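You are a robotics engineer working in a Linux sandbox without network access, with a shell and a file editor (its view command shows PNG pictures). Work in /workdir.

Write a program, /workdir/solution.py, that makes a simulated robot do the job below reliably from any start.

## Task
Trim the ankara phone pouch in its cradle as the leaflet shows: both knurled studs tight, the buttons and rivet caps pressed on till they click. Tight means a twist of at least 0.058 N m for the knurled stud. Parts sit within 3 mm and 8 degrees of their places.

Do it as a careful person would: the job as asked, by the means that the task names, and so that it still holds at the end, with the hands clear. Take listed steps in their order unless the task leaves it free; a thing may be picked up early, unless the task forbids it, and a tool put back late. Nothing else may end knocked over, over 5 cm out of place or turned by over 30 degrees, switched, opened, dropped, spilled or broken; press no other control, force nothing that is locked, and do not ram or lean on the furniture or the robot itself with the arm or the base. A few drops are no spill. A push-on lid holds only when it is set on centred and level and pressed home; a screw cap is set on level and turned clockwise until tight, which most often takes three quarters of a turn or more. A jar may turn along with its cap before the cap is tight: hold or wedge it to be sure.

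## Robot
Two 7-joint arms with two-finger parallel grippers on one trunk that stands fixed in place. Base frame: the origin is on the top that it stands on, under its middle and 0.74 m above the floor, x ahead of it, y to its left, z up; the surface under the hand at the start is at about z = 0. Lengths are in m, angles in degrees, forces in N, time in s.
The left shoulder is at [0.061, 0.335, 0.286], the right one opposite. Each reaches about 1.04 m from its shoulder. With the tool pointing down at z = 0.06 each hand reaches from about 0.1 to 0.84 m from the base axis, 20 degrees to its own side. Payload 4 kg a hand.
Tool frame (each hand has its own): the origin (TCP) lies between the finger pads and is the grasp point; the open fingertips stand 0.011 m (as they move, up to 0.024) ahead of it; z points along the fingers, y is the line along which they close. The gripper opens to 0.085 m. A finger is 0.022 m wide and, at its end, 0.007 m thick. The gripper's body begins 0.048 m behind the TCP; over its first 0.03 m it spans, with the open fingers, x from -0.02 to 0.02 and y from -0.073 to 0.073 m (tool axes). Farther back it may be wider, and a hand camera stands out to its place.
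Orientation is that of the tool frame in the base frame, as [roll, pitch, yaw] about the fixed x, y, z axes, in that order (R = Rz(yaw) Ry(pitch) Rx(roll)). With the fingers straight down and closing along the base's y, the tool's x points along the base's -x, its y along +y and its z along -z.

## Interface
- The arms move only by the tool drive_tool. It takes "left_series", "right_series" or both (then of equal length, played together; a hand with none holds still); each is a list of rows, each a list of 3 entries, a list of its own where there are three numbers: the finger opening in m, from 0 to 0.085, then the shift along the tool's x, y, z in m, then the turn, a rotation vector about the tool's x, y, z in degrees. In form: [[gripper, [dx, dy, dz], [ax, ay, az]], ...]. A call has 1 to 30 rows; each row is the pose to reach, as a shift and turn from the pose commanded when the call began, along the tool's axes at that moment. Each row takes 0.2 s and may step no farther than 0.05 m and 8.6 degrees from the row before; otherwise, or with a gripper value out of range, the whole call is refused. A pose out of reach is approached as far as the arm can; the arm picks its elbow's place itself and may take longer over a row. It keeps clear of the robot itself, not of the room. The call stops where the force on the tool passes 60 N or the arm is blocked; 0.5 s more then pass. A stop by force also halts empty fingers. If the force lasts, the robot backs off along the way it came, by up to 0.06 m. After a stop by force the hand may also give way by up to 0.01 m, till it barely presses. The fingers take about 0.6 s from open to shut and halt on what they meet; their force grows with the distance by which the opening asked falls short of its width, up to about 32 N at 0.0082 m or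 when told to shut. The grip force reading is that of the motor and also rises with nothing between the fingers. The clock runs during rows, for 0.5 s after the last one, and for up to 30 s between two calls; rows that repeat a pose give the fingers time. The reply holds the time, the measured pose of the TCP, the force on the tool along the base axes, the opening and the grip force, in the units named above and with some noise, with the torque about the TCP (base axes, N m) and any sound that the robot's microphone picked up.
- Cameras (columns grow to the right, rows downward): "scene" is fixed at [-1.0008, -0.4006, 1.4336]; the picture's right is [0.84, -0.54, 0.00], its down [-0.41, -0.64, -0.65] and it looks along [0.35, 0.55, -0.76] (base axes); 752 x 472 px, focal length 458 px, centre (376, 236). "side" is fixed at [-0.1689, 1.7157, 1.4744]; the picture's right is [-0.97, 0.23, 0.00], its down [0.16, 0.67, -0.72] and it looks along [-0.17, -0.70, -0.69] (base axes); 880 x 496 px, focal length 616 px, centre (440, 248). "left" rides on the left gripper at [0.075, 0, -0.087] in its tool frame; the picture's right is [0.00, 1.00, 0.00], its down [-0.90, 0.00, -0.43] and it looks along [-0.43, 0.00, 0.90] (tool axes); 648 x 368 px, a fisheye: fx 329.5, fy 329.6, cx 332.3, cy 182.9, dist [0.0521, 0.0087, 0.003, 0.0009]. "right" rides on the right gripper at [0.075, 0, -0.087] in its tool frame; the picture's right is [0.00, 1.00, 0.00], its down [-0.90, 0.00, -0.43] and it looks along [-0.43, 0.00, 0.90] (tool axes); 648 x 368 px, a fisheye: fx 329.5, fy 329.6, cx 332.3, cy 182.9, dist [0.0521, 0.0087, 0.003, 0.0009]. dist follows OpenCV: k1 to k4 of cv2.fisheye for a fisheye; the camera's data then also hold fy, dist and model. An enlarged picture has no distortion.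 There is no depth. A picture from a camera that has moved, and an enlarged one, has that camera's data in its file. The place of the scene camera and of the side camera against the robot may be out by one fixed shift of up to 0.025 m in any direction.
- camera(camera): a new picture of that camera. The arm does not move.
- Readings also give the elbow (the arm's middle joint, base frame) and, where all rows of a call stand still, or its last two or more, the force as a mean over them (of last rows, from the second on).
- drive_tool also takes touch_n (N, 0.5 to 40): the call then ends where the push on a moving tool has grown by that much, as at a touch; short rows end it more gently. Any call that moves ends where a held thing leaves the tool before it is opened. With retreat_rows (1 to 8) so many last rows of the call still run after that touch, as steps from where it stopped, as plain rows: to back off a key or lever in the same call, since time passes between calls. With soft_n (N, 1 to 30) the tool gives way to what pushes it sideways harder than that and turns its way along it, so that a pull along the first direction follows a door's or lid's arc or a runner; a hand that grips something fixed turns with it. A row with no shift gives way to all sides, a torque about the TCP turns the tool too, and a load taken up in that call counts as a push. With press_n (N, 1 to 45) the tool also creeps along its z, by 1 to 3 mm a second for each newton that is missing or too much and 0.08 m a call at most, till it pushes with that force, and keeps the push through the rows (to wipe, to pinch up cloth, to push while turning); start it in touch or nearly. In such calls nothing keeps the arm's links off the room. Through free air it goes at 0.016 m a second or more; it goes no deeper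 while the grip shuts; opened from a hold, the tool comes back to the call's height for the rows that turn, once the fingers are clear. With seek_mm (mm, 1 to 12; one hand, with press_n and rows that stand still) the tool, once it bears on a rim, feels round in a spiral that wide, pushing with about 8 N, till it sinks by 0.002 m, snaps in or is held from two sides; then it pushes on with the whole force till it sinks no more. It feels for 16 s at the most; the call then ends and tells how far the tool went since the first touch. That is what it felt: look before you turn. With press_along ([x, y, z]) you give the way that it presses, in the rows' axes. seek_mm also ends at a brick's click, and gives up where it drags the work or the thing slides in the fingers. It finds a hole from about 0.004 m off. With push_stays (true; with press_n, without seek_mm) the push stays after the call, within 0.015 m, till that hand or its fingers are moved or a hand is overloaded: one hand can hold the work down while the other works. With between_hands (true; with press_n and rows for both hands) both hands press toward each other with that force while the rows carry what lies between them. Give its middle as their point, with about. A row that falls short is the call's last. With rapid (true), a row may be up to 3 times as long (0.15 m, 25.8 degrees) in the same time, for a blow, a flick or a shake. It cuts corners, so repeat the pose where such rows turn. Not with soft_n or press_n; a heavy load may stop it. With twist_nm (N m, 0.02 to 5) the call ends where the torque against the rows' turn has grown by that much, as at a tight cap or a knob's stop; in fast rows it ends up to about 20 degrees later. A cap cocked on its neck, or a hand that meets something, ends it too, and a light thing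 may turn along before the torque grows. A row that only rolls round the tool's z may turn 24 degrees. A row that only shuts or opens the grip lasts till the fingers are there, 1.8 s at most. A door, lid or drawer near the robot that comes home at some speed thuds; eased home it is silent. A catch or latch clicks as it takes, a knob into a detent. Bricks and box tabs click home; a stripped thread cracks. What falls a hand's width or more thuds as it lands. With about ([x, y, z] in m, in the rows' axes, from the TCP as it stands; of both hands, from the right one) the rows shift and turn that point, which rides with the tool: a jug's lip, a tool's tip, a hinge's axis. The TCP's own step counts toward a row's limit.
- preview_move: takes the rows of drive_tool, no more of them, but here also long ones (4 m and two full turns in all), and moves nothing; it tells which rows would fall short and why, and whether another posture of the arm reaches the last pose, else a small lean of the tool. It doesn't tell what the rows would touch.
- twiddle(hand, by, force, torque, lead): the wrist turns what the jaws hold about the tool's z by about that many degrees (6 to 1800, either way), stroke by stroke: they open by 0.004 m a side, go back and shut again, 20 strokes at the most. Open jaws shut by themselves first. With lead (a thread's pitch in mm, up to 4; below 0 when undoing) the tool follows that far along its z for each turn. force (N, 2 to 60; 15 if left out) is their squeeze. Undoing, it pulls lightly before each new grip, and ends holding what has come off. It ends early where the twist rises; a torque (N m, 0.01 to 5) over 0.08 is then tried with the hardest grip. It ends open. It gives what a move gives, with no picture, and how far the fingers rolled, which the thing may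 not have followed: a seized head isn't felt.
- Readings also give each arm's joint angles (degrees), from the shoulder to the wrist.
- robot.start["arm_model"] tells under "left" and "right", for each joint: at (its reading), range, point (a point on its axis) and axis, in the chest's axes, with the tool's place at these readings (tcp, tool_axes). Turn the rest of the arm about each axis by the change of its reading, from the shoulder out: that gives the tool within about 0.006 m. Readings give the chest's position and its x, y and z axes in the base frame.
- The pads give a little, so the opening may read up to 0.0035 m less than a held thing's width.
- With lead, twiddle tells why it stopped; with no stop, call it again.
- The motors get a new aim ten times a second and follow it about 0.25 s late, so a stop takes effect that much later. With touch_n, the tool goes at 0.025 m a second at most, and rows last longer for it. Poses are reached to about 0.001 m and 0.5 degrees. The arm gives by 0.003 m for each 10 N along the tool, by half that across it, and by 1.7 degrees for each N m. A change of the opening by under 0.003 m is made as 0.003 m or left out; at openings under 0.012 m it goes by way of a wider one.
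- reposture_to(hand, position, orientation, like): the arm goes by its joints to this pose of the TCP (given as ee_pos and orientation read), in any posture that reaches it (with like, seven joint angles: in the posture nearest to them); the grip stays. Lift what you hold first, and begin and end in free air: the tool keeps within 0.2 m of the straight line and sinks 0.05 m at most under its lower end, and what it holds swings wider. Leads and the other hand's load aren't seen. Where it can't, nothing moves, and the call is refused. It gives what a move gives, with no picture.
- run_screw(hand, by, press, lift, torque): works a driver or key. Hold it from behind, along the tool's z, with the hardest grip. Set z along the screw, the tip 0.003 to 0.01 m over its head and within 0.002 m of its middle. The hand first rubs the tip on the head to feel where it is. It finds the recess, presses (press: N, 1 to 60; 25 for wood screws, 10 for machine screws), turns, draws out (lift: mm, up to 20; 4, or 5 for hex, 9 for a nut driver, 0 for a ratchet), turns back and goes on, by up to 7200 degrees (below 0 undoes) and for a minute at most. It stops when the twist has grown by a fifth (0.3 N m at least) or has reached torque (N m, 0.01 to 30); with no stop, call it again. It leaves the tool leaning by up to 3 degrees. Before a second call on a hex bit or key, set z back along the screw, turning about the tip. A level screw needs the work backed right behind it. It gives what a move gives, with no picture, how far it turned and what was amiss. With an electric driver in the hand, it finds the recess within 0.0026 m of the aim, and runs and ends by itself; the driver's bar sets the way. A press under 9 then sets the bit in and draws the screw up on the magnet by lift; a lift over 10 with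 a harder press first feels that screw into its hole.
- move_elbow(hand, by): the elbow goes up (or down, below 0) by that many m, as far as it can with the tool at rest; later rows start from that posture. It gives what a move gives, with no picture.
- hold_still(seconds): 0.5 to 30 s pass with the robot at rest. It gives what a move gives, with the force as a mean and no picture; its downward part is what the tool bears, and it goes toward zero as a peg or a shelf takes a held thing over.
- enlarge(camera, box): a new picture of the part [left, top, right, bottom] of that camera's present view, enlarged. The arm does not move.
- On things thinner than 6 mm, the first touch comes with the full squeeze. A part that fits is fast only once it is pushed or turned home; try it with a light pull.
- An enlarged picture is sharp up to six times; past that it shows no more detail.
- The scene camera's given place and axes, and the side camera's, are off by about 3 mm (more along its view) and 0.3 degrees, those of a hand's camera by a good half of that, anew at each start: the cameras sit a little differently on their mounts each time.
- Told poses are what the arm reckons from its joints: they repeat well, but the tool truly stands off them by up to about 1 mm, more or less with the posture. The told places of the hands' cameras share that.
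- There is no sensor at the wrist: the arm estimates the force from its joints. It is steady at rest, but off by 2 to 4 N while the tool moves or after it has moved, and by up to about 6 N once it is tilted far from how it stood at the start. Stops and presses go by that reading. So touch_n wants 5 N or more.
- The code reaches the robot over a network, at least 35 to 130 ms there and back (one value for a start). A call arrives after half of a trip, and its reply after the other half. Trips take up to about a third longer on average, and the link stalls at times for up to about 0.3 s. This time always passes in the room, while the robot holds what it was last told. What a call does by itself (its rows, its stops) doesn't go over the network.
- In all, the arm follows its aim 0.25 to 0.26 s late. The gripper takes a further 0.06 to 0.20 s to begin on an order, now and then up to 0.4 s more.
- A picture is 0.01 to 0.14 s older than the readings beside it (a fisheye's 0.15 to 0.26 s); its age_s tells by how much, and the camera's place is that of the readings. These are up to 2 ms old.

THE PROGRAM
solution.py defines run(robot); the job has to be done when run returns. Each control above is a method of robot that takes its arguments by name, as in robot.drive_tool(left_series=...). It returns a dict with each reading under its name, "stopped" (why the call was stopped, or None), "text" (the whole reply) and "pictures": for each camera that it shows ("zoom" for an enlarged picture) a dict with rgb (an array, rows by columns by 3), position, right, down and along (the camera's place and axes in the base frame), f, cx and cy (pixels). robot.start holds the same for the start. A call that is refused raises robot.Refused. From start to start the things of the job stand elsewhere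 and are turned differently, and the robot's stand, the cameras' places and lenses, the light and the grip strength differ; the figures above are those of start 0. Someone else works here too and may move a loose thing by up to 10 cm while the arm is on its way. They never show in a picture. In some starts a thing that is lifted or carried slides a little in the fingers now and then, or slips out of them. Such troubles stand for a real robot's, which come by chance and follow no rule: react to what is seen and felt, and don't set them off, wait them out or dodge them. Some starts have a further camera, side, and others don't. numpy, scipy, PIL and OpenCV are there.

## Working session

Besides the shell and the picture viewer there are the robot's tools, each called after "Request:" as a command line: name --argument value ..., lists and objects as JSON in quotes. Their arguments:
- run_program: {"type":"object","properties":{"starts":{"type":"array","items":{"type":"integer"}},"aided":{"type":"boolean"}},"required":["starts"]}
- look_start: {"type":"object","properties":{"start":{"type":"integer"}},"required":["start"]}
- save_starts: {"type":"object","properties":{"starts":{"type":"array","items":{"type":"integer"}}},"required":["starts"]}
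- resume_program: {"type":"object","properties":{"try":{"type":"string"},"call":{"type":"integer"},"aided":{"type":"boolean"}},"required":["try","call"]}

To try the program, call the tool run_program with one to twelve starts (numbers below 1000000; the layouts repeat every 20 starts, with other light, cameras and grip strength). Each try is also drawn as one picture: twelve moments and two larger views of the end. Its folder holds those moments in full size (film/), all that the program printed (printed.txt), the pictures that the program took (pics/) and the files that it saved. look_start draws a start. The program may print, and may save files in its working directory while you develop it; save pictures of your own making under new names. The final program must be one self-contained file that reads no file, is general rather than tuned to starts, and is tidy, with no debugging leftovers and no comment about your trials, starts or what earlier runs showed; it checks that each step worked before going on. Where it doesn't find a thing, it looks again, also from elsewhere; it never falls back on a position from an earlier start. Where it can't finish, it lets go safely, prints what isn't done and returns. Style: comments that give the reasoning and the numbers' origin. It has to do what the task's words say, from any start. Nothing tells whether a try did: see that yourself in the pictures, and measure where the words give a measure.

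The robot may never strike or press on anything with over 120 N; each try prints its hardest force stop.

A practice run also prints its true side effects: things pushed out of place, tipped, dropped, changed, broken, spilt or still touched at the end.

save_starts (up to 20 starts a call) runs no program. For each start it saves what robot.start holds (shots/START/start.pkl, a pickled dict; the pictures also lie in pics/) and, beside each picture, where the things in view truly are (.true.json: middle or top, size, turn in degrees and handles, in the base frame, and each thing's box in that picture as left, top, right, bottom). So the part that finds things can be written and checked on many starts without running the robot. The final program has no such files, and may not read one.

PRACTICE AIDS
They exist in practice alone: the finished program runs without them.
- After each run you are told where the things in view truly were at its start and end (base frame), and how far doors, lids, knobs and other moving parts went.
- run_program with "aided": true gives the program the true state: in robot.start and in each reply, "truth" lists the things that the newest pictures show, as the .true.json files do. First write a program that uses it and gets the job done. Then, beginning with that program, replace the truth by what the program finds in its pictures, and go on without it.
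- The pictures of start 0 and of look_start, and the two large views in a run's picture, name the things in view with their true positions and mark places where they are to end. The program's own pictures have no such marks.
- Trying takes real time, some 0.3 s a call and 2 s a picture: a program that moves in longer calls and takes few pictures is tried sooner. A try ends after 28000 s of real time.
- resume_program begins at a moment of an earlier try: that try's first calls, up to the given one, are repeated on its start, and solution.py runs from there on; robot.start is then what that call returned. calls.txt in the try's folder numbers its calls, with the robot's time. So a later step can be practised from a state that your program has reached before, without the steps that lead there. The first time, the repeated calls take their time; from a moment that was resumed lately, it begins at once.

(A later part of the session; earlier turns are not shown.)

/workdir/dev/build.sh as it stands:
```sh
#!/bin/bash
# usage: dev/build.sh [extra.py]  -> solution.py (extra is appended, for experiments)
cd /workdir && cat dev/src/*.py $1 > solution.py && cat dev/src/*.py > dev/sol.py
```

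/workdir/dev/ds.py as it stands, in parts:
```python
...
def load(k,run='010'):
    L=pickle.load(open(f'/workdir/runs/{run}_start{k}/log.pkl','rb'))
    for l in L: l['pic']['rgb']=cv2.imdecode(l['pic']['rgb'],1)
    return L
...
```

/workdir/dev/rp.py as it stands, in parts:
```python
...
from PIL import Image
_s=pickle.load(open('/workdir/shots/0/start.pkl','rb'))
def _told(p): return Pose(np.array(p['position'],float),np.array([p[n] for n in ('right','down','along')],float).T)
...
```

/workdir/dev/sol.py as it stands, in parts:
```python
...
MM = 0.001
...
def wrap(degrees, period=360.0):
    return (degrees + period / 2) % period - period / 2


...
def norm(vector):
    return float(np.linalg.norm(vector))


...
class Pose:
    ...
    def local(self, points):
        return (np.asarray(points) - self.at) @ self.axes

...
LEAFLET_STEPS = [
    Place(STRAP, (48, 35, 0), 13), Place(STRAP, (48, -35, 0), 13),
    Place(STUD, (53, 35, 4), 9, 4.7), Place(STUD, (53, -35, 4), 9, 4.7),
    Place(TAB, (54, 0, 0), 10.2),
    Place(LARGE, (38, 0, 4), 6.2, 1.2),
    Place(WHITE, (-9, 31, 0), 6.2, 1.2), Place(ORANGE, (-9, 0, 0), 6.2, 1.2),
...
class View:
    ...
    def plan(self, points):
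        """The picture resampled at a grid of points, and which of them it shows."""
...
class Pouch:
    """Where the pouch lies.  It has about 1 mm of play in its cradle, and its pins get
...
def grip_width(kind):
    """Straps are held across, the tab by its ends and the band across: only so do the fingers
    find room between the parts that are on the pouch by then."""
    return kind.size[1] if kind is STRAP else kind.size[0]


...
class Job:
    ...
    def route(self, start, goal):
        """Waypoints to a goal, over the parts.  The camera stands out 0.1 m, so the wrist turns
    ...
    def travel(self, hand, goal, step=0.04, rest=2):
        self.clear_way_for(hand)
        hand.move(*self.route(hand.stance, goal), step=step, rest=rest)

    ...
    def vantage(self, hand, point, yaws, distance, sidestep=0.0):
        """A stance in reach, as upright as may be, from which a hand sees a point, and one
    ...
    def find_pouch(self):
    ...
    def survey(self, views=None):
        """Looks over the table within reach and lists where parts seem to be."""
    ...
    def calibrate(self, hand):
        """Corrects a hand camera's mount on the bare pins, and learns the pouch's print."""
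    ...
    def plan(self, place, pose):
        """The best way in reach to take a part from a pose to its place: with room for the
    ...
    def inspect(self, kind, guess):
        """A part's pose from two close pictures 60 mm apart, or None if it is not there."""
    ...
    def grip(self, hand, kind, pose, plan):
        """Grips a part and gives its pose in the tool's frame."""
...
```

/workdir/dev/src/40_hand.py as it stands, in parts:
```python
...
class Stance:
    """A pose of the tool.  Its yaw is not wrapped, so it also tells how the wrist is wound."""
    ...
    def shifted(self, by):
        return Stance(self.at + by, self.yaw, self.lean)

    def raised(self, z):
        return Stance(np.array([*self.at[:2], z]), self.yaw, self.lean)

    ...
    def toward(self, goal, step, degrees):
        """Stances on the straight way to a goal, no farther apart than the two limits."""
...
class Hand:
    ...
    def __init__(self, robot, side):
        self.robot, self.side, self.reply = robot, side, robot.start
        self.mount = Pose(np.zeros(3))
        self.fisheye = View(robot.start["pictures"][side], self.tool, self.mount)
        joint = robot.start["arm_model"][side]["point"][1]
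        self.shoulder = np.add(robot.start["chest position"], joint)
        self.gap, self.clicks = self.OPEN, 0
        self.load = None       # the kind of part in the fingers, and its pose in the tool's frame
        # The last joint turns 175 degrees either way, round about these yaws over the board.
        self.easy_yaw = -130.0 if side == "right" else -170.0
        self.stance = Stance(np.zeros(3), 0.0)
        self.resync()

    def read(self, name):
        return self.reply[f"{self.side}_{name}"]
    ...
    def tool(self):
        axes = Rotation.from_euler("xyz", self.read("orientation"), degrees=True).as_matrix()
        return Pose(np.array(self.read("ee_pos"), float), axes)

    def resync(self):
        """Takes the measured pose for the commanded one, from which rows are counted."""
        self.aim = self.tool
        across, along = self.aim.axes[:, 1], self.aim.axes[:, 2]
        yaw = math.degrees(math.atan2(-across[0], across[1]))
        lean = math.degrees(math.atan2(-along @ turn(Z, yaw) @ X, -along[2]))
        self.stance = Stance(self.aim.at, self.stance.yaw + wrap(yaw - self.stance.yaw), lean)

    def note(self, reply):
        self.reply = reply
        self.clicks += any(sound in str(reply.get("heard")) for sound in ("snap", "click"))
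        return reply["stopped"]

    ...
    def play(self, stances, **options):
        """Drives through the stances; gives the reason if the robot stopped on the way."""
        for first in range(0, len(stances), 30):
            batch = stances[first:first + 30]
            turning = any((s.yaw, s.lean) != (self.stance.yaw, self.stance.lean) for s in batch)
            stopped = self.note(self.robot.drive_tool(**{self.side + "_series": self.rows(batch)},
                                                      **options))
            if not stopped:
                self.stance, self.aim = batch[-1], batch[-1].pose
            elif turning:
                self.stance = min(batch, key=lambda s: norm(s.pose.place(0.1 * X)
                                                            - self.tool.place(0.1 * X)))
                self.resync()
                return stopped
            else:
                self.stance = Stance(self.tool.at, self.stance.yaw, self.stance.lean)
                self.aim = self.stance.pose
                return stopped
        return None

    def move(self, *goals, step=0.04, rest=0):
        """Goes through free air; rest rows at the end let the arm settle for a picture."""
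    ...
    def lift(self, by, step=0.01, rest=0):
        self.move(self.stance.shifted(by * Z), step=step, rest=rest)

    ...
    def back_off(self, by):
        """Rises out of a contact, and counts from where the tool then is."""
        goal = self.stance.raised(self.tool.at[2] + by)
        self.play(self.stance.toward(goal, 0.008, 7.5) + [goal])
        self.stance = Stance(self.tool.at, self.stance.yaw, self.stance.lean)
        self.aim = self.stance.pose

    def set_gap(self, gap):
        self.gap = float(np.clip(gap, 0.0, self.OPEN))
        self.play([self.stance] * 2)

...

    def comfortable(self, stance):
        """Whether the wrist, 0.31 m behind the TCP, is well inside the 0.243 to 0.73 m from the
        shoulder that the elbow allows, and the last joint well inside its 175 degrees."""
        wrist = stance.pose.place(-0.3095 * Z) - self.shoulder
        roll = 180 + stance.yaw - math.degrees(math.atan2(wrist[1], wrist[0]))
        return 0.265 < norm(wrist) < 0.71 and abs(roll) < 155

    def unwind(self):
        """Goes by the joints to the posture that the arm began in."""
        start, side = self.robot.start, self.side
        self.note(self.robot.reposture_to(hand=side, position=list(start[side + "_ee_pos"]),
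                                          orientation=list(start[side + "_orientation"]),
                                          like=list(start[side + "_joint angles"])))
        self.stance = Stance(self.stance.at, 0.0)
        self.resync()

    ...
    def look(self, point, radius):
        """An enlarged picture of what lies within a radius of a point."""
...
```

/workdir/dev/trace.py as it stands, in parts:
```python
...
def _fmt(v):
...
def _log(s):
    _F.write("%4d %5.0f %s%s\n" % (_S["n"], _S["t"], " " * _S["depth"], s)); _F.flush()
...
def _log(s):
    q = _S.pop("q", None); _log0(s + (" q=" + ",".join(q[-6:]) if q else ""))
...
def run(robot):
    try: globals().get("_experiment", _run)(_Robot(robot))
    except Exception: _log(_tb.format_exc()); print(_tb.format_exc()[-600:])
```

```bash
cd /workdir; python3 - <<'E'
import pickle
s=pickle.load(open('shots/0/start.pkl','rb'))
for side in ('left','right'): print(side,s['arm_model'][side]['axis'][6],s['arm_model'][side]['point'][1],{k:v for k,v in s['arm_model'][side].items() if k not in('at','range','point','axis')})
p='dev/src/40_hand.py'; s=open(p).read()
s=s.replace('''        joint = robot.start["arm_model"][side]["point"][1]
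        self.shoulder = np.add(robot.start["chest position"], joint)
''','''        model = robot.start["arm_model"][side]
        self.shoulder = np.add(robot.start["chest position"], model["point"][1])
        self.roll_sense = np.sign(model["axis"][6][2])      # the two arms are mirror images
''')
s=s.replace('''        self.stance = Stance(np.zeros(3), 0.0)
        self.resync()

    def read''','''        self.resync()

    def read''')
s=s.replace('''        self.stance = Stance(self.aim.at, self.stance.yaw + wrap(yaw - self.stance.yaw), lean)
''','''        # The last joint's reading tells which way round the wrist is wound.
        excess = self.roll(Stance(self.aim.at, yaw, lean)) - self.roll_sense * self.read("joint angles")[6]
        self.stance = Stance(self.aim.at, yaw - 360 * round(excess / 360), lean)

    def wrist(self, stance):
        """The wrist's middle, 0.31 m behind the TCP, as seen from the shoulder."""
        return stance.pose.place(-0.3095 * Z) - self.shoulder

    def roll(self, stance):
        """About the angle that the last joint has at a stance."""
        x, y, _ = self.wrist(stance)
        return 180 + stance.yaw - math.degrees(math.atan2(y, x))
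''')
s=s.replace('''                self.stance = min(batch, key=lambda s: norm(s.pose.place(0.1 * X)
                                                            - self.tool.place(0.1 * X)))
''','')
a=s.index('    def comfortable'); b=s.index('    def unwind')
s=s[:a]+'''    def comfortable(self, stance):
        """Whether the wrist is well inside the 0.243 to 0.73 m from the shoulder that the elbow
        allows, and the last joint well inside its 175 degrees."""
        return 0.265 < norm(self.wrist(stance)) < 0.71 and abs(self.roll(stance)) < 155

'''+s[b:]
s=s.replace('''        self.stance = Stance(self.stance.at, 0.0)
        self.resync()''','''        self.resync()''')
open(p,'w').write(s)
E
cat > dev/x_drops.py <<'E'

import pickle as _pk, random as _rnd
def _experiment(robot):
    job = Job(robot); LOG = []
    _rnd.seed(int(abs(robot.start["left_ee_pos"][0]) * 1e4))
    def pack(v):
        d = dict(v.__dict__); d.pop("_edges"); d["rgb"] = cv2.imencode(".png", v.rgb)[1]
        for k in ("tool", "told", "camera"): d[k] = (d[k].at, d[k].axes)
        return d
    learn = Pouch.learn
    def _learn(s, v, p): LOG.append(dict(tag="learn", views=[pack(v)], pose=(p.at, p.axes))); learn(s, v, p)
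    Pouch.learn = _learn
    job.survey(job.find_pouch()); job.calibrate(job.left); job.calibrate(job.right)
    order = list(LEAFLET_STEPS); _rnd.shuffle(order)
    for place in order:
        kind = place.kind
        key = {"closing": "tab", "pocket": "band", "strap": "strap loop"}.get(kind.name.split()[0], kind.name.split()[0])
        try:
            pose = job.inspect(kind, job.loose[kind][0]); plan = job.plan(place, pose); hand = plan.hand
            job.grip(hand, kind, pose, plan); hand.lift(0.012, step=0.004)
            path = [hand.stance]
            for g in job.route(hand.stance, plan.drop.shifted((place.pin + 4) * MM * Z)):
                if not g.near(path[-1], 3 * MM, 0.1): path += path[-1].toward(g, 0.025, 7.5)
            near = [i for i, s in enumerate(path) if norm((s.at - plan.drop.at)[:2]) < 0.16 and i < len(path) - 2]
            cut = _rnd.choice(near); path = path[1:]
            hand.play(path[:max(cut - 3, 0)]); path = path[max(cut - 3, 0):][:9]
            rows = hand.rows(path)
            for r in rows[2:]: r[0] = min(0.085, grip_width(kind) + 0.012)
            hand.note(robot.drive_tool(**{hand.side + "_series": rows})); hand.resync(); hand.gap = hand.OPEN
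            at = hand.stance.at.copy()
            hand.move(hand.stance.raised(0.22)); robot.hold_still(seconds=2.0)
            T = [t for t in robot.camera(camera=hand.side)["truth"] if key in t["name"] and "pouch" not in t["name"]]
            t = min(T, key=lambda t: norm((t["centre"] - at)[:2]))
            point = np.array(t["centre"]); views = []
            for stance in job.vantage(hand, point, hand.easy_yaw + np.array([0, 45, -45, 90, -90]), 0.09, 0.06):
                job.travel(hand, stance, rest=3); views.append(hand.look(point + [0.004, -0.004, 0], 0.022 + 0.55 * kind.size.max()))
            t = min([u for u in _S["truth"] if u["name"] == t["name"]], key=lambda u: norm(u["centre"] - point))
            LOG.append(dict(tag=kind.name, views=[pack(v) for v in views], truth=t, pose=(job.pouch.pose.at, job.pouch.pose.axes), all=_S["truth"]))
            _log("DROP %s rel %s z %.0f tilt %s" % (kind.name, _fmt(job.pouch.pose.local(np.array(t["centre"]))[:2]), t["centre"][2] * 1000, t["tilt"]))
        except Exception as e:
            _log("EXP " + _tb.format_exc()[-300:])
            for hand in job.hands:
                hand.resync(); hand.set_gap(hand.gap + 0.012); hand.back_off(0.03)
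    _pk.dump(LOG, open("log.pkl", "wb"))
E
sed -i 's/; print(_tb.format_exc()\[-600:\])/; print("CRASH")/' dev/trace.py
cat dev/trace.py dev/x_drops.py > /tmp/x.py; dev/build.sh /tmp/x.py; python3 -c "import solution"
```

```text
left [0.0008, 0.0001, -1.0] [0.0606, 0.3353, 0.0] {'slides': [False, False, False, False, False, False, False], 'tcp': [0.4576, 0.5102, 0.0398], 'tool_axes': [[-1.0, -0.0005, -0.0008], [-0.0005, 1.0, 0.0001], [0.0008, 0.0001, -1.0]]}
right [-0.0002, -0.0001, 1.0] [0.0641, -0.3335, 0.0] {'slides': [False, False, False, False, False, False, False], 'tcp': [0.374, 0.0405, 0.0454], 'tool_axes': [[-1.0, -0.0008, -0.0002], [-0.0008, 1.0, 0.0001], [0.0002, 0.0001, -1.0]]}
```

```bash
cd /workdir; ls; ls dev dev/src; wc -l dev/src/*.py; cat dev/build.sh; cat dev/trace.py dev/x_drops.py
```

```text
dev
pics
runs
shots
solution.py
start0
trace.txt
view
dev:
ba.py
base.py
build.sh
collect.py
ds.py
mont.py
mounts.pkl
pins.py
rp.py
sol.py
src
t_close.py
t_dims.py
t_dims2.py
t_pouch.py
t_survey.py
t_survey2.py
trace.py
x003.npy
x_drops.py

dev/src:
00_head.py
10_parts.py
20_view.py
25_find.py
30_pouch.py
40_hand.py
50_plan.py
60_job.py
   77 dev/src/00_head.py
   98 dev/src/10_parts.py
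   77 dev/src/20_view.py
  213 dev/src/25_find.py
  110 dev/src/30_pouch.py
  220 dev/src/40_hand.py
  142 dev/src/50_plan.py
  419 dev/src/60_job.py
 1356 total
#!/bin/bash
# usage: dev/build.sh [extra.py]  -> solution.py (extra is appended, for experiments)
cd /workdir && cat dev/src/*.py $1 > solution.py && cat dev/src/*.py > dev/sol.py


# ---- development tracing (not part of the final program)
import time as _time, traceback as _tb
_F = open("trace.txt", "w"); _S = dict(n=0, t=0.0, depth=0, truth=[])
def _fmt(v):
    if isinstance(v, Pose):
        return "P(%.1f,%.1f,%.1f y%.1f t%.1f)" % (*(v.at * 1000), v.yaw, math.degrees(math.acos(np.clip(v.axes[2, 2], -1, 1))))
    if isinstance(v, Stance): return "S(%.1f,%.1f,%.1f y%.0f l%.0f)" % (*(v.at * 1000), v.yaw, v.lean)
    if isinstance(v, Plan): return "Plan(%.1f %s %s %s a%.0f)" % (v.cost, v.hand.side, _fmt(v.pick), _fmt(v.drop), v.aside * 1000)
    if isinstance(v, Hand): return v.side[0].upper()
    if isinstance(v, Kind): return v.name.split()[0]
    if isinstance(v, Place): return v.kind.name.split()[0] + str(v.seat[1])
    if isinstance(v, View): return "V"
    if isinstance(v, np.ndarray): return str(np.round(v * 1000, 1).tolist()) if v.size < 7 else "A"
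    if isinstance(v, (float, np.floating)): return "%.4g" % v
    if isinstance(v, (list, tuple)): return "[" + ",".join(_fmt(x) for x in v[:4]) + "]"
    if isinstance(v, Job) or callable(v): return ""
    return str(v)[:40]
def _log(s):
    _F.write("%4d %5.0f %s%s\n" % (_S["n"], _S["t"], " " * _S["depth"], s)); _F.flush()
_move = Hand.move
def _mv(s, *g, **k):
    try: _move(s, *g, **k)
    except Trouble: _log("move failed: aim %s at %s joints %s" % (_fmt(g[-1]), _fmt(s.stance), s.read("joint angles"))); raise
Hand.move = _mv
def _wrap(f, name, extra=None, enter=False):
    def g(*a, **k):
        if enter: _log("> %s %s" % (name, " ".join(_fmt(x) for x in a)))
        _S["depth"] += 1; t0 = _time.process_time()
        try: r = f(*a, **k)
        except Exception as e:
            _S["depth"] -= 1; _log("!! %s %s: %s" % (name, type(e).__name__, e)); raise
        _S["depth"] -= 1; dt = _time.process_time() - t0
        if not enter or r is not None:
            _log("%s %s -> %s%s%s" % (name, "" if enter else " ".join(_fmt(x) for x in a), _fmt(r), extra(a, r) if extra else "", " cpu%.1f" % dt if dt > 1.5 and not enter else ""))
        return r
    return g
def _truth(a, r):
    ks = [x.kind if isinstance(x, Place) else x for x in a if isinstance(x, (Kind, Place))]
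    if not ks: return ""
    key = {"closing": "tab", "pocket": "band"}.get(ks[0].name.split()[0], ks[0].name.split()[0])
    return "  TRUE " + " ".join("%s y%s t%s" % (np.round(np.array(t["centre"]) * 1000).astype(int).tolist(), t["yaw"], t.get("tilt")) for t in _S["truth"] if key in t["name"] and "pouch" not in t["name"]) if _S["truth"] else ""
for _n in ("find_pouch", "survey", "calibrate", "mount", "grip", "set_down", "press_home", "screw_home", "inspect", "tip_over", "recover", "put_aside", "review", "fasten"):
    if hasattr(Job, _n): setattr(Job, _n, _wrap(getattr(Job, _n), _n, None, True))
for _n in ("plan", "refit", "height_on_pins"):
    if hasattr(Job, _n): setattr(Job, _n, _wrap(getattr(Job, _n), _n, _truth if _n != "plan" else None))
Job.on_pins = _wrap(Job.on_pins, "on_pins", lambda a, r: " h=%.1f F=%s" % (((a[1].tool @ a[3]).at[2] - a[2].on(a[0].pouch.pose).at[2]) * 1000, a[1].read("wrist_force")))
Job.check_hold = _wrap(Job.check_hold, "hold", lambda a, r: " gap %.1f F %.0f" % (a[1].read("finger_gap") * 1000, a[1].read("grasp_force")))
_loc = Pouch.locate
def _locate(s, v):
    r = _loc(s, v); _log("locate %s %s" % (r, _fmt(s.pose))); return r
Pouch.locate = _locate
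_fo = fit_outline
def fit_outline(v, k, p, free):
    r = _fo(v, k, p, free); _S.setdefault("q", []).append("%.2f" % r[0]); return r
_log0 = _log
def _log(s):
    q = _S.pop("q", None); _log0(s + (" q=" + ",".join(q[-6:]) if q else ""))
measure = _wrap(measure, "measure", _truth); solve_mount = _wrap(solve_mount, "solve_mount")
_settle = Hand.settle
def _st(s, goal, offset=np.zeros(3), **k):
    n = _S["n"]; _settle(s, goal, offset, **k); e = goal - s.tool.place(offset)
    if norm(e[:2]) > 0.0005 or _S["n"] - n > 2: _log("settle %d calls, left %s" % (_S["n"] - n, _fmt(e)))
Hand.settle = _st
class _Robot:
    def __init__(s, r): s._r, s.start, s.Refused = r, r.start, r.Refused
    def __getattr__(s, name):
        def call(**k):
            _S["n"] += 1
            r = getattr(s._r, name)(**k); _S["t"] = r.get("t", _S["t"])
            if r.get("truth"):
                names = {t["name"] for t in r["truth"]}
                _S["truth"] = list(r["truth"]) + [t for t in _S["truth"] if t["name"] not in names]
            side = k.get("hand") or ("left" if "left_series" in k else "right")
            if name == "preview_move":
                if "every row is in reach" not in r["text"]: _log("preview: " + r["text"][:130].replace("\n", " "))
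            elif name == "twiddle" or r.get("heard") or "press_n" in k or (r.get("stopped") and "touch_n" not in k):
                _log("%s %s z=%s F=%s heard=%s rolled=%s stop=%s" % (name, {x: k[x] for x in k if "series" not in x and x != "hand"}, r.get(side + "_ee_pos"), r.get(side + "_wrist_force"), r.get("heard"), r.get("fingers rolled"), str(r.get("stopped"))[:90]))
            return r
        return call
_survey = Job.survey
def _sv(s, *a):
    _survey(s, *a)
    for k, ps in s.loose.items():
        if ps: _log("  loose %s %s%s" % (_fmt(k), " ".join("(%.0f,%.0f)" % tuple(p.at[:2] * 1000) for p in ps), _truth([k], 0)))
Job.survey = _sv
_run = run
def run(robot):
    try: globals().get("_experiment", _run)(_Robot(robot))
    except Exception: _log(_tb.format_exc()); print("CRASH")

import pickle as _pk, random as _rnd
def _experiment(robot):
    job = Job(robot); LOG = []
    _rnd.seed(int(abs(robot.start["left_ee_pos"][0]) * 1e4))
    def pack(v):
        d = dict(v.__dict__); d.pop("_edges"); d["rgb"] = cv2.imencode(".png", v.rgb)[1]
        for k in ("tool", "told", "camera"): d[k] = (d[k].at, d[k].axes)
        return d
    learn = Pouch.learn
    def _learn(s, v, p): LOG.append(dict(tag="learn", views=[pack(v)], pose=(p.at, p.axes))); learn(s, v, p)
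    Pouch.learn = _learn
    job.survey(job.find_pouch()); job.calibrate(job.left); job.calibrate(job.right)
    order = list(LEAFLET_STEPS); _rnd.shuffle(order)
    for place in order:
        kind = place.kind
        key = {"closing": "tab", "pocket": "band", "strap": "strap loop"}.get(kind.name.split()[0], kind.name.split()[0])
        try:
            pose = job.inspect(kind, job.loose[kind][0]); plan = job.plan(place, pose); hand = plan.hand
            job.grip(hand, kind, pose, plan); hand.lift(0.012, step=0.004)
            path = [hand.stance]
            for g in job.route(hand.stance, plan.drop.shifted((place.pin + 4) * MM * Z)):
                if not g.near(path[-1], 3 * MM, 0.1): path += path[-1].toward(g, 0.025, 7.5)
            near = [i for i, s in enumerate(path) if norm((s.at - plan.drop.at)[:2]) < 0.16 and i < len(path) - 2]
            cut = _rnd.choice(near); path = path[1:]
            hand.play(path[:max(cut - 3, 0)]); path = path[max(cut - 3, 0):][:9]
            rows = hand.rows(path)
            for r in rows[2:]: r[0] = min(0.085, grip_width(kind) + 0.012)
            hand.note(robot.drive_tool(**{hand.side + "_series": rows})); hand.resync(); hand.gap = hand.OPEN
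            at = hand.stance.at.copy()
            hand.move(hand.stance.raised(0.22)); robot.hold_still(seconds=2.0)
            T = [t for t in robot.camera(camera=hand.side)["truth"] if key in t["name"] and "pouch" not in t["name"]]
            t = min(T, key=lambda t: norm((t["centre"] - at)[:2]))
            point = np.array(t["centre"]); views = []
            for stance in job.vantage(hand, point, hand.easy_yaw + np.array([0, 45, -45, 90, -90]), 0.09, 0.06):
                job.travel(hand, stance, rest=3); views.append(hand.look(point + [0.004, -0.004, 0], 0.022 + 0.55 * kind.size.max()))
            t = min([u for u in _S["truth"] if u["name"] == t["name"]], key=lambda u: norm(u["centre"] - point))
            LOG.append(dict(tag=kind.name, views=[pack(v) for v in views], truth=t, pose=(job.pouch.pose.at, job.pouch.pose.axes), all=_S["truth"]))
            _log("DROP %s rel %s z %.0f tilt %s" % (kind.name, _fmt(job.pouch.pose.local(np.array(t["centre"]))[:2]), t["centre"][2] * 1000, t["tilt"]))
        except Exception as e:
            _log("EXP " + _tb.format_exc()[-300:])
            for hand in job.hands:
                hand.resync(); hand.set_gap(hand.gap + 0.012); hand.back_off(0.03)
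    _pk.dump(LOG, open("log.pkl", "wb"))
```

```bash
cd /workdir; cat dev/src/00_head.py dev/src/10_parts.py dev/src/20_view.py
```

```text
"""Trim the ankara phone pouch as its leaflet shows.

The leaflet's order is: two strap loops, two knurled studs, the closing tab, the large
button, three covered buttons, the pocket band and two rivet caps.  Every part goes the
same way: it is found in survey pictures, measured from two sides close up, gripped,
measured again in the fingers over its pin, set down by touch, checked in a new picture,
and then screwed or pressed home.

Lengths are in m and angles in degrees.  Sizes of parts and fingers were measured in
enlarged hand-camera pictures; every place comes from the pictures of the present run.
"""
import itertools
import math
from dataclasses import dataclass, field

import cv2
import numpy as np
from scipy.optimize import least_squares
from scipy.spatial import cKDTree
from scipy.spatial.transform import Rotation

MM = 0.001
X, Y, Z = np.eye(3)


class Trouble(Exception):
    """A step did not work; the text says what was seen or felt."""


def turn(axis, degrees):
    return Rotation.from_rotvec(np.multiply(axis, degrees), degrees=True).as_matrix()


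def wrap(degrees, period=360.0):
    return (degrees + period / 2) % period - period / 2


def ramp(value, low, high):
    return np.clip((value - low) / (high - low), 0.0, 1.0)


def norm(vector):
    return float(np.linalg.norm(vector))


@dataclass
class Pose:
    """A frame: its origin and its axes (as columns) in the frame that holds it."""
    at: np.ndarray
    axes: np.ndarray = field(default_factory=lambda: np.eye(3))

    @staticmethod
    def level(x, y, z, yaw=0.0):
        return Pose(np.array([x, y, z], float), turn(Z, yaw))

    @property
    def yaw(self):
        return math.degrees(math.atan2(self.axes[1, 0], self.axes[0, 0]))

    def place(self, points):
        return np.asarray(points) @ self.axes.T + self.at

    def local(self, points):
        return (np.asarray(points) - self.at) @ self.axes

    def inverse(self):
        return Pose(-self.at @ self.axes, self.axes.T)

    def shifted(self, by):
        return Pose(self.at + by, self.axes)

    def nudged(self, step):
        """Shifted by step[:3] and turned about its origin by the rotation vector step[3:]."""
        return Pose(self.at + step[:3], turn(step[3:], 1.0) @ self.axes)

    def __matmul__(self, inner):
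        return Pose(self.place(inner.at), self.axes @ inner.axes)


# ------------------------------------------------------------------------------- parts

def circle(radius, z, x=0.0, y=0.0, count=32):
    angles = np.linspace(0, 2 * np.pi, count, endpoint=False)
    return np.c_[x + radius * np.cos(angles), y + radius * np.sin(angles), np.full(count, z)] * MM


@dataclass(eq=False)
class Kind:
    """A kind of thing.  Its frame stands in the middle of its underside, z up."""
    name: str
    colour: str
    bodies: list           # clouds of points, each the corners of a convex body
    rings: list            # (circle, +1 on the top or -1 underneath): holes and prints
    flat: bool = False

    def __post_init__(self):
        self.cloud = np.concatenate(self.bodies)
        self.size = np.ptp(self.cloud, axis=0)
        self.middle = np.array([0.0, 0.0, self.size[2] / 2])


def turned(profile, x=0.0, y=0.0, count=48):
    """A turned body, from its (radius, height) profile in mm."""
    return np.concatenate([circle(r, z, x, y, count) for r, z in profile])


def round_part(name, colour, profile, rings=()):
    return Kind(name, colour, [turned(profile)], [(circle(r, z), side) for r, z, side in rings])


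def domed(radius, height, dome):
    """The profile of a button or cap: a drum, its lower edge broken, under an elliptic dome."""
    return [(radius - 0.5, 0), (radius, 0.5)] + [
        (radius * math.cos(a) + 0.01, height - dome * (1 - math.sin(a)))
        for a in np.radians(range(0, 91, 15))]


def flat_part(name, colour, corners, holes, rounding):
    """A 4 mm thick patch with 5 mm holes and rounded edges."""
    edge = [(1.6 + rounding * math.sin(a), z + side * rounding * (1 - math.cos(a)))
            for z, side in ((0, 1), (4, -1)) for a in np.radians([0, 45, 90])]
    body = np.concatenate([turned(edge, x, y, 16)
                           for x, y in corners - (1.6 + rounding) * np.sign(corners)])
    return Kind(name, colour, [body], [(circle(2.5, 4, x, y, 16), 1) for x, y in holes], True)


def rectangle(half_x, half_y):
    return [(half_x, half_y), (-half_x, half_y), (-half_x, -half_y), (half_x, -half_y)]


STRAP = flat_part("strap loop", "navy", rectangle(24, 10), [(-17, 0), (5, 0)], 0.4)
TAB = flat_part("closing tab", "yellow", [(34, 20), (-21.5, 20), (-34, 13), (-34, -13),
                                          (-21.5, -20), (34, -20)], [(-16, 0), (22, 0)], 1.1)
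BAND = flat_part("pocket band", "navy", rectangle(24, 45), [(0, 34), (0, -34)], 1.4)
STUD = round_part("knurled stud", "yellow", [(4.5, 0), (7.0, 3), (7.25, 3.5), (7.25, 11.4), (7.0, 12)],
                  [(2.3, 12, 1), (2.9, 0, -1), (4.0, 0, -1)])
LARGE = round_part("large button", "navy", domed(13.5, 11, 3))
WHITE, ORANGE, GREEN = (round_part(colour + " button", colour, domed(10.5, 10, 3))
                        for colour in ("white", "orange", "green"))
CAP = round_part("rivet cap", "chrome", domed(7, 8.4, 4.8))

TABLE_Z, BOARD_Z, STAND_Z, POUCH_Z = 0.0, 9 * MM, 17 * MM, 27 * MM

# The pouch's frame lies in the middle of its top, x toward the tab's end and y toward the
# dotted stripe.  Its 4 mm pins have pointed tips; the two threaded posts are only chamfered.
CLOTH = Kind("pouch", "cloth", [np.c_[rectangle(90, 50), np.zeros(4)] * MM], [], True)
PIN_PLACES = [(-58, 34, 9.7), (-58, -34, 9.7), (-9, 31, 6.2), (-9, 0, 6.2), (-9, -31, 6.2),
              (31, 35, 6.2), (31, -35, 6.2), (38, 0, 10.2), (76, 0, 6.2)]
PINS = Kind("pins", "white",
            [turned([(2, 0), (2, h - 2.5), (0.9, h)], x, y, 16) for x, y, h in PIN_PLACES]
            + [turned([(2, 0), (2, 12.2), (1.3, 13)], 53, y, 16) for y in (35, -35)], [])


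@dataclass(eq=False)
class Place:
    """Where a part belongs.  All in mm: its seat in the pouch's frame, the height of its
    tallest pin above the seat, and how high it rests there before it is fastened."""
    kind: Kind
    seat: tuple
    pin: float
    loose: float = 0.0

    def on(self, pouch):
        return pouch @ Pose.level(*np.multiply(self.seat, MM))


LEAFLET_STEPS = [
    Place(STRAP, (48, 35, 0), 13), Place(STRAP, (48, -35, 0), 13),
    Place(STUD, (53, 35, 4), 9, 4.7), Place(STUD, (53, -35, 4), 9, 4.7),
    Place(TAB, (54, 0, 0), 10.2),
    Place(LARGE, (38, 0, 4), 6.2, 1.2),
    Place(WHITE, (-9, 31, 0), 6.2, 1.2), Place(ORANGE, (-9, 0, 0), 6.2, 1.2),
    Place(GREEN, (-9, -31, 0), 6.2, 1.2),
    Place(BAND, (-58, 0, 0), 9.7),
    Place(CAP, (-58, 34, 4), 5.7, 1.5), Place(CAP, (-58, -34, 4), 5.7, 1.5)]


# ---------------------------------------------------------------------------- pictures

class View:
    """One hand-camera picture, fisheye or enlarged, with the geometry to measure in it."""

    def __init__(self, picture, tool, mount):
        self.rgb, self.tool = picture["rgb"], tool
        self.f, self.centre = picture["f"], np.array([picture["cx"], picture["cy"]])
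        self.dist = picture.get("dist")
        axes = np.array([picture[name] for name in ("right", "down", "along")], float).T
        self.told = tool.inverse() @ Pose(np.array(picture["position"], float), axes)
        self.remount(mount)
        self._edges = {}

    def remount(self, mount):
        """Corrects the camera's told place by a small motion in the tool's frame."""
        self.camera = self.tool @ mount @ self.told

    def project(self, points):
        seen = self.camera.local(points)
        depth = np.maximum(seen[..., 2:], 1e-6)
        if self.dist is None:
            return self.centre + self.f * seen[..., :2] / depth
        off_axis = np.maximum(np.hypot(seen[..., :1], seen[..., 1:2]), 1e-9)
        angle = np.arctan2(off_axis, depth)
        bent = angle * np.polyval([*self.dist[::-1], 1.0], angle ** 2)
        return self.centre + self.f * bent * seen[..., :2] / off_axis

    def inside(self, pixels, margin=2):
        size = np.array(self.rgb.shape[1::-1])
        return np.all((pixels >= margin) & (pixels < size - margin), axis=-1)

    def on_plane(self, pixels, z):
        """Where the rays of an enlarged picture's pixels meet the level plane at height z."""
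        rays = np.c_[(pixels - self.centre) / self.f, np.ones(len(pixels))] @ self.camera.axes.T
        return self.camera.at + rays * ((z - self.camera.at[2]) / rays[:, 2:])

    def scale(self, point):
        """Pixels per m at a point."""
        return self.f / norm(point - self.camera.at)

    def plan(self, points):
        """The picture resampled at a grid of points, and which of them it shows."""
        pixels = self.project(points).astype(np.float32)
        # Rays that pass the open fingertips on the far side are hidden, but for the gap.
        rays = self.tool.local(points) - self.told.at
        passing = self.told.at + rays * (0.1 / np.maximum(rays[..., 2:], 1e-6))
        clear = (passing[..., 0] > 0.014) | ((abs(passing[..., 1]) < 0.038) & (passing[..., 0] > -0.05))
        shown = self.inside(pixels) & clear
        middle = tuple(n // 2 for n in points.shape[:2])
        shrink = norm(points[0, 1] - points[0, 0]) * self.scale(points[middle])
        smooth = cv2.GaussianBlur(self.rgb, (0, 0), 0.4 * shrink) if shrink > 1.5 else self.rgb
        return cv2.remap(smooth, pixels, None, cv2.INTER_LINEAR), shown

    def edges(self, blur):
        """The colour gradient's products (xx, xy, yy) after a blur of so many pixels."""
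        blur = round(max(blur, 1.0) * 4) / 4
        if blur not in self._edges:
            # The logarithm makes an edge in the hand's shadow count like one in the sun.
            image = cv2.GaussianBlur(np.log(self.rgb.astype(np.float32) + 25.0), (0, 0), blur)
            gx, gy = (cv2.Sobel(image, cv2.CV_32F, *d, scale=blur / 8) for d in ((1, 0), (0, 1)))
            self._edges[blur] = np.dstack([g.sum(-1) for g in (gx * gx, gx * gy, gy * gy)])
        return self._edges[blur]


def sample(image, pixels):
    """Values of an image at a two-dimensional array of pixel places."""
    return cv2.remap(image, pixels.astype(np.float32), None, cv2.INTER_LINEAR)


def grid(frame, half_x, half_y, step):
    """Points on a frame's x-y plane; columns run along x and rows along y."""
    xs, ys = (np.arange(-round(h / step), round(h / step) + 1) * step for h in (half_x, half_y))
    gx, gy = np.meshgrid(xs, ys)
    return frame.place(np.stack([gx, gy, 0 * gx], -1))
```

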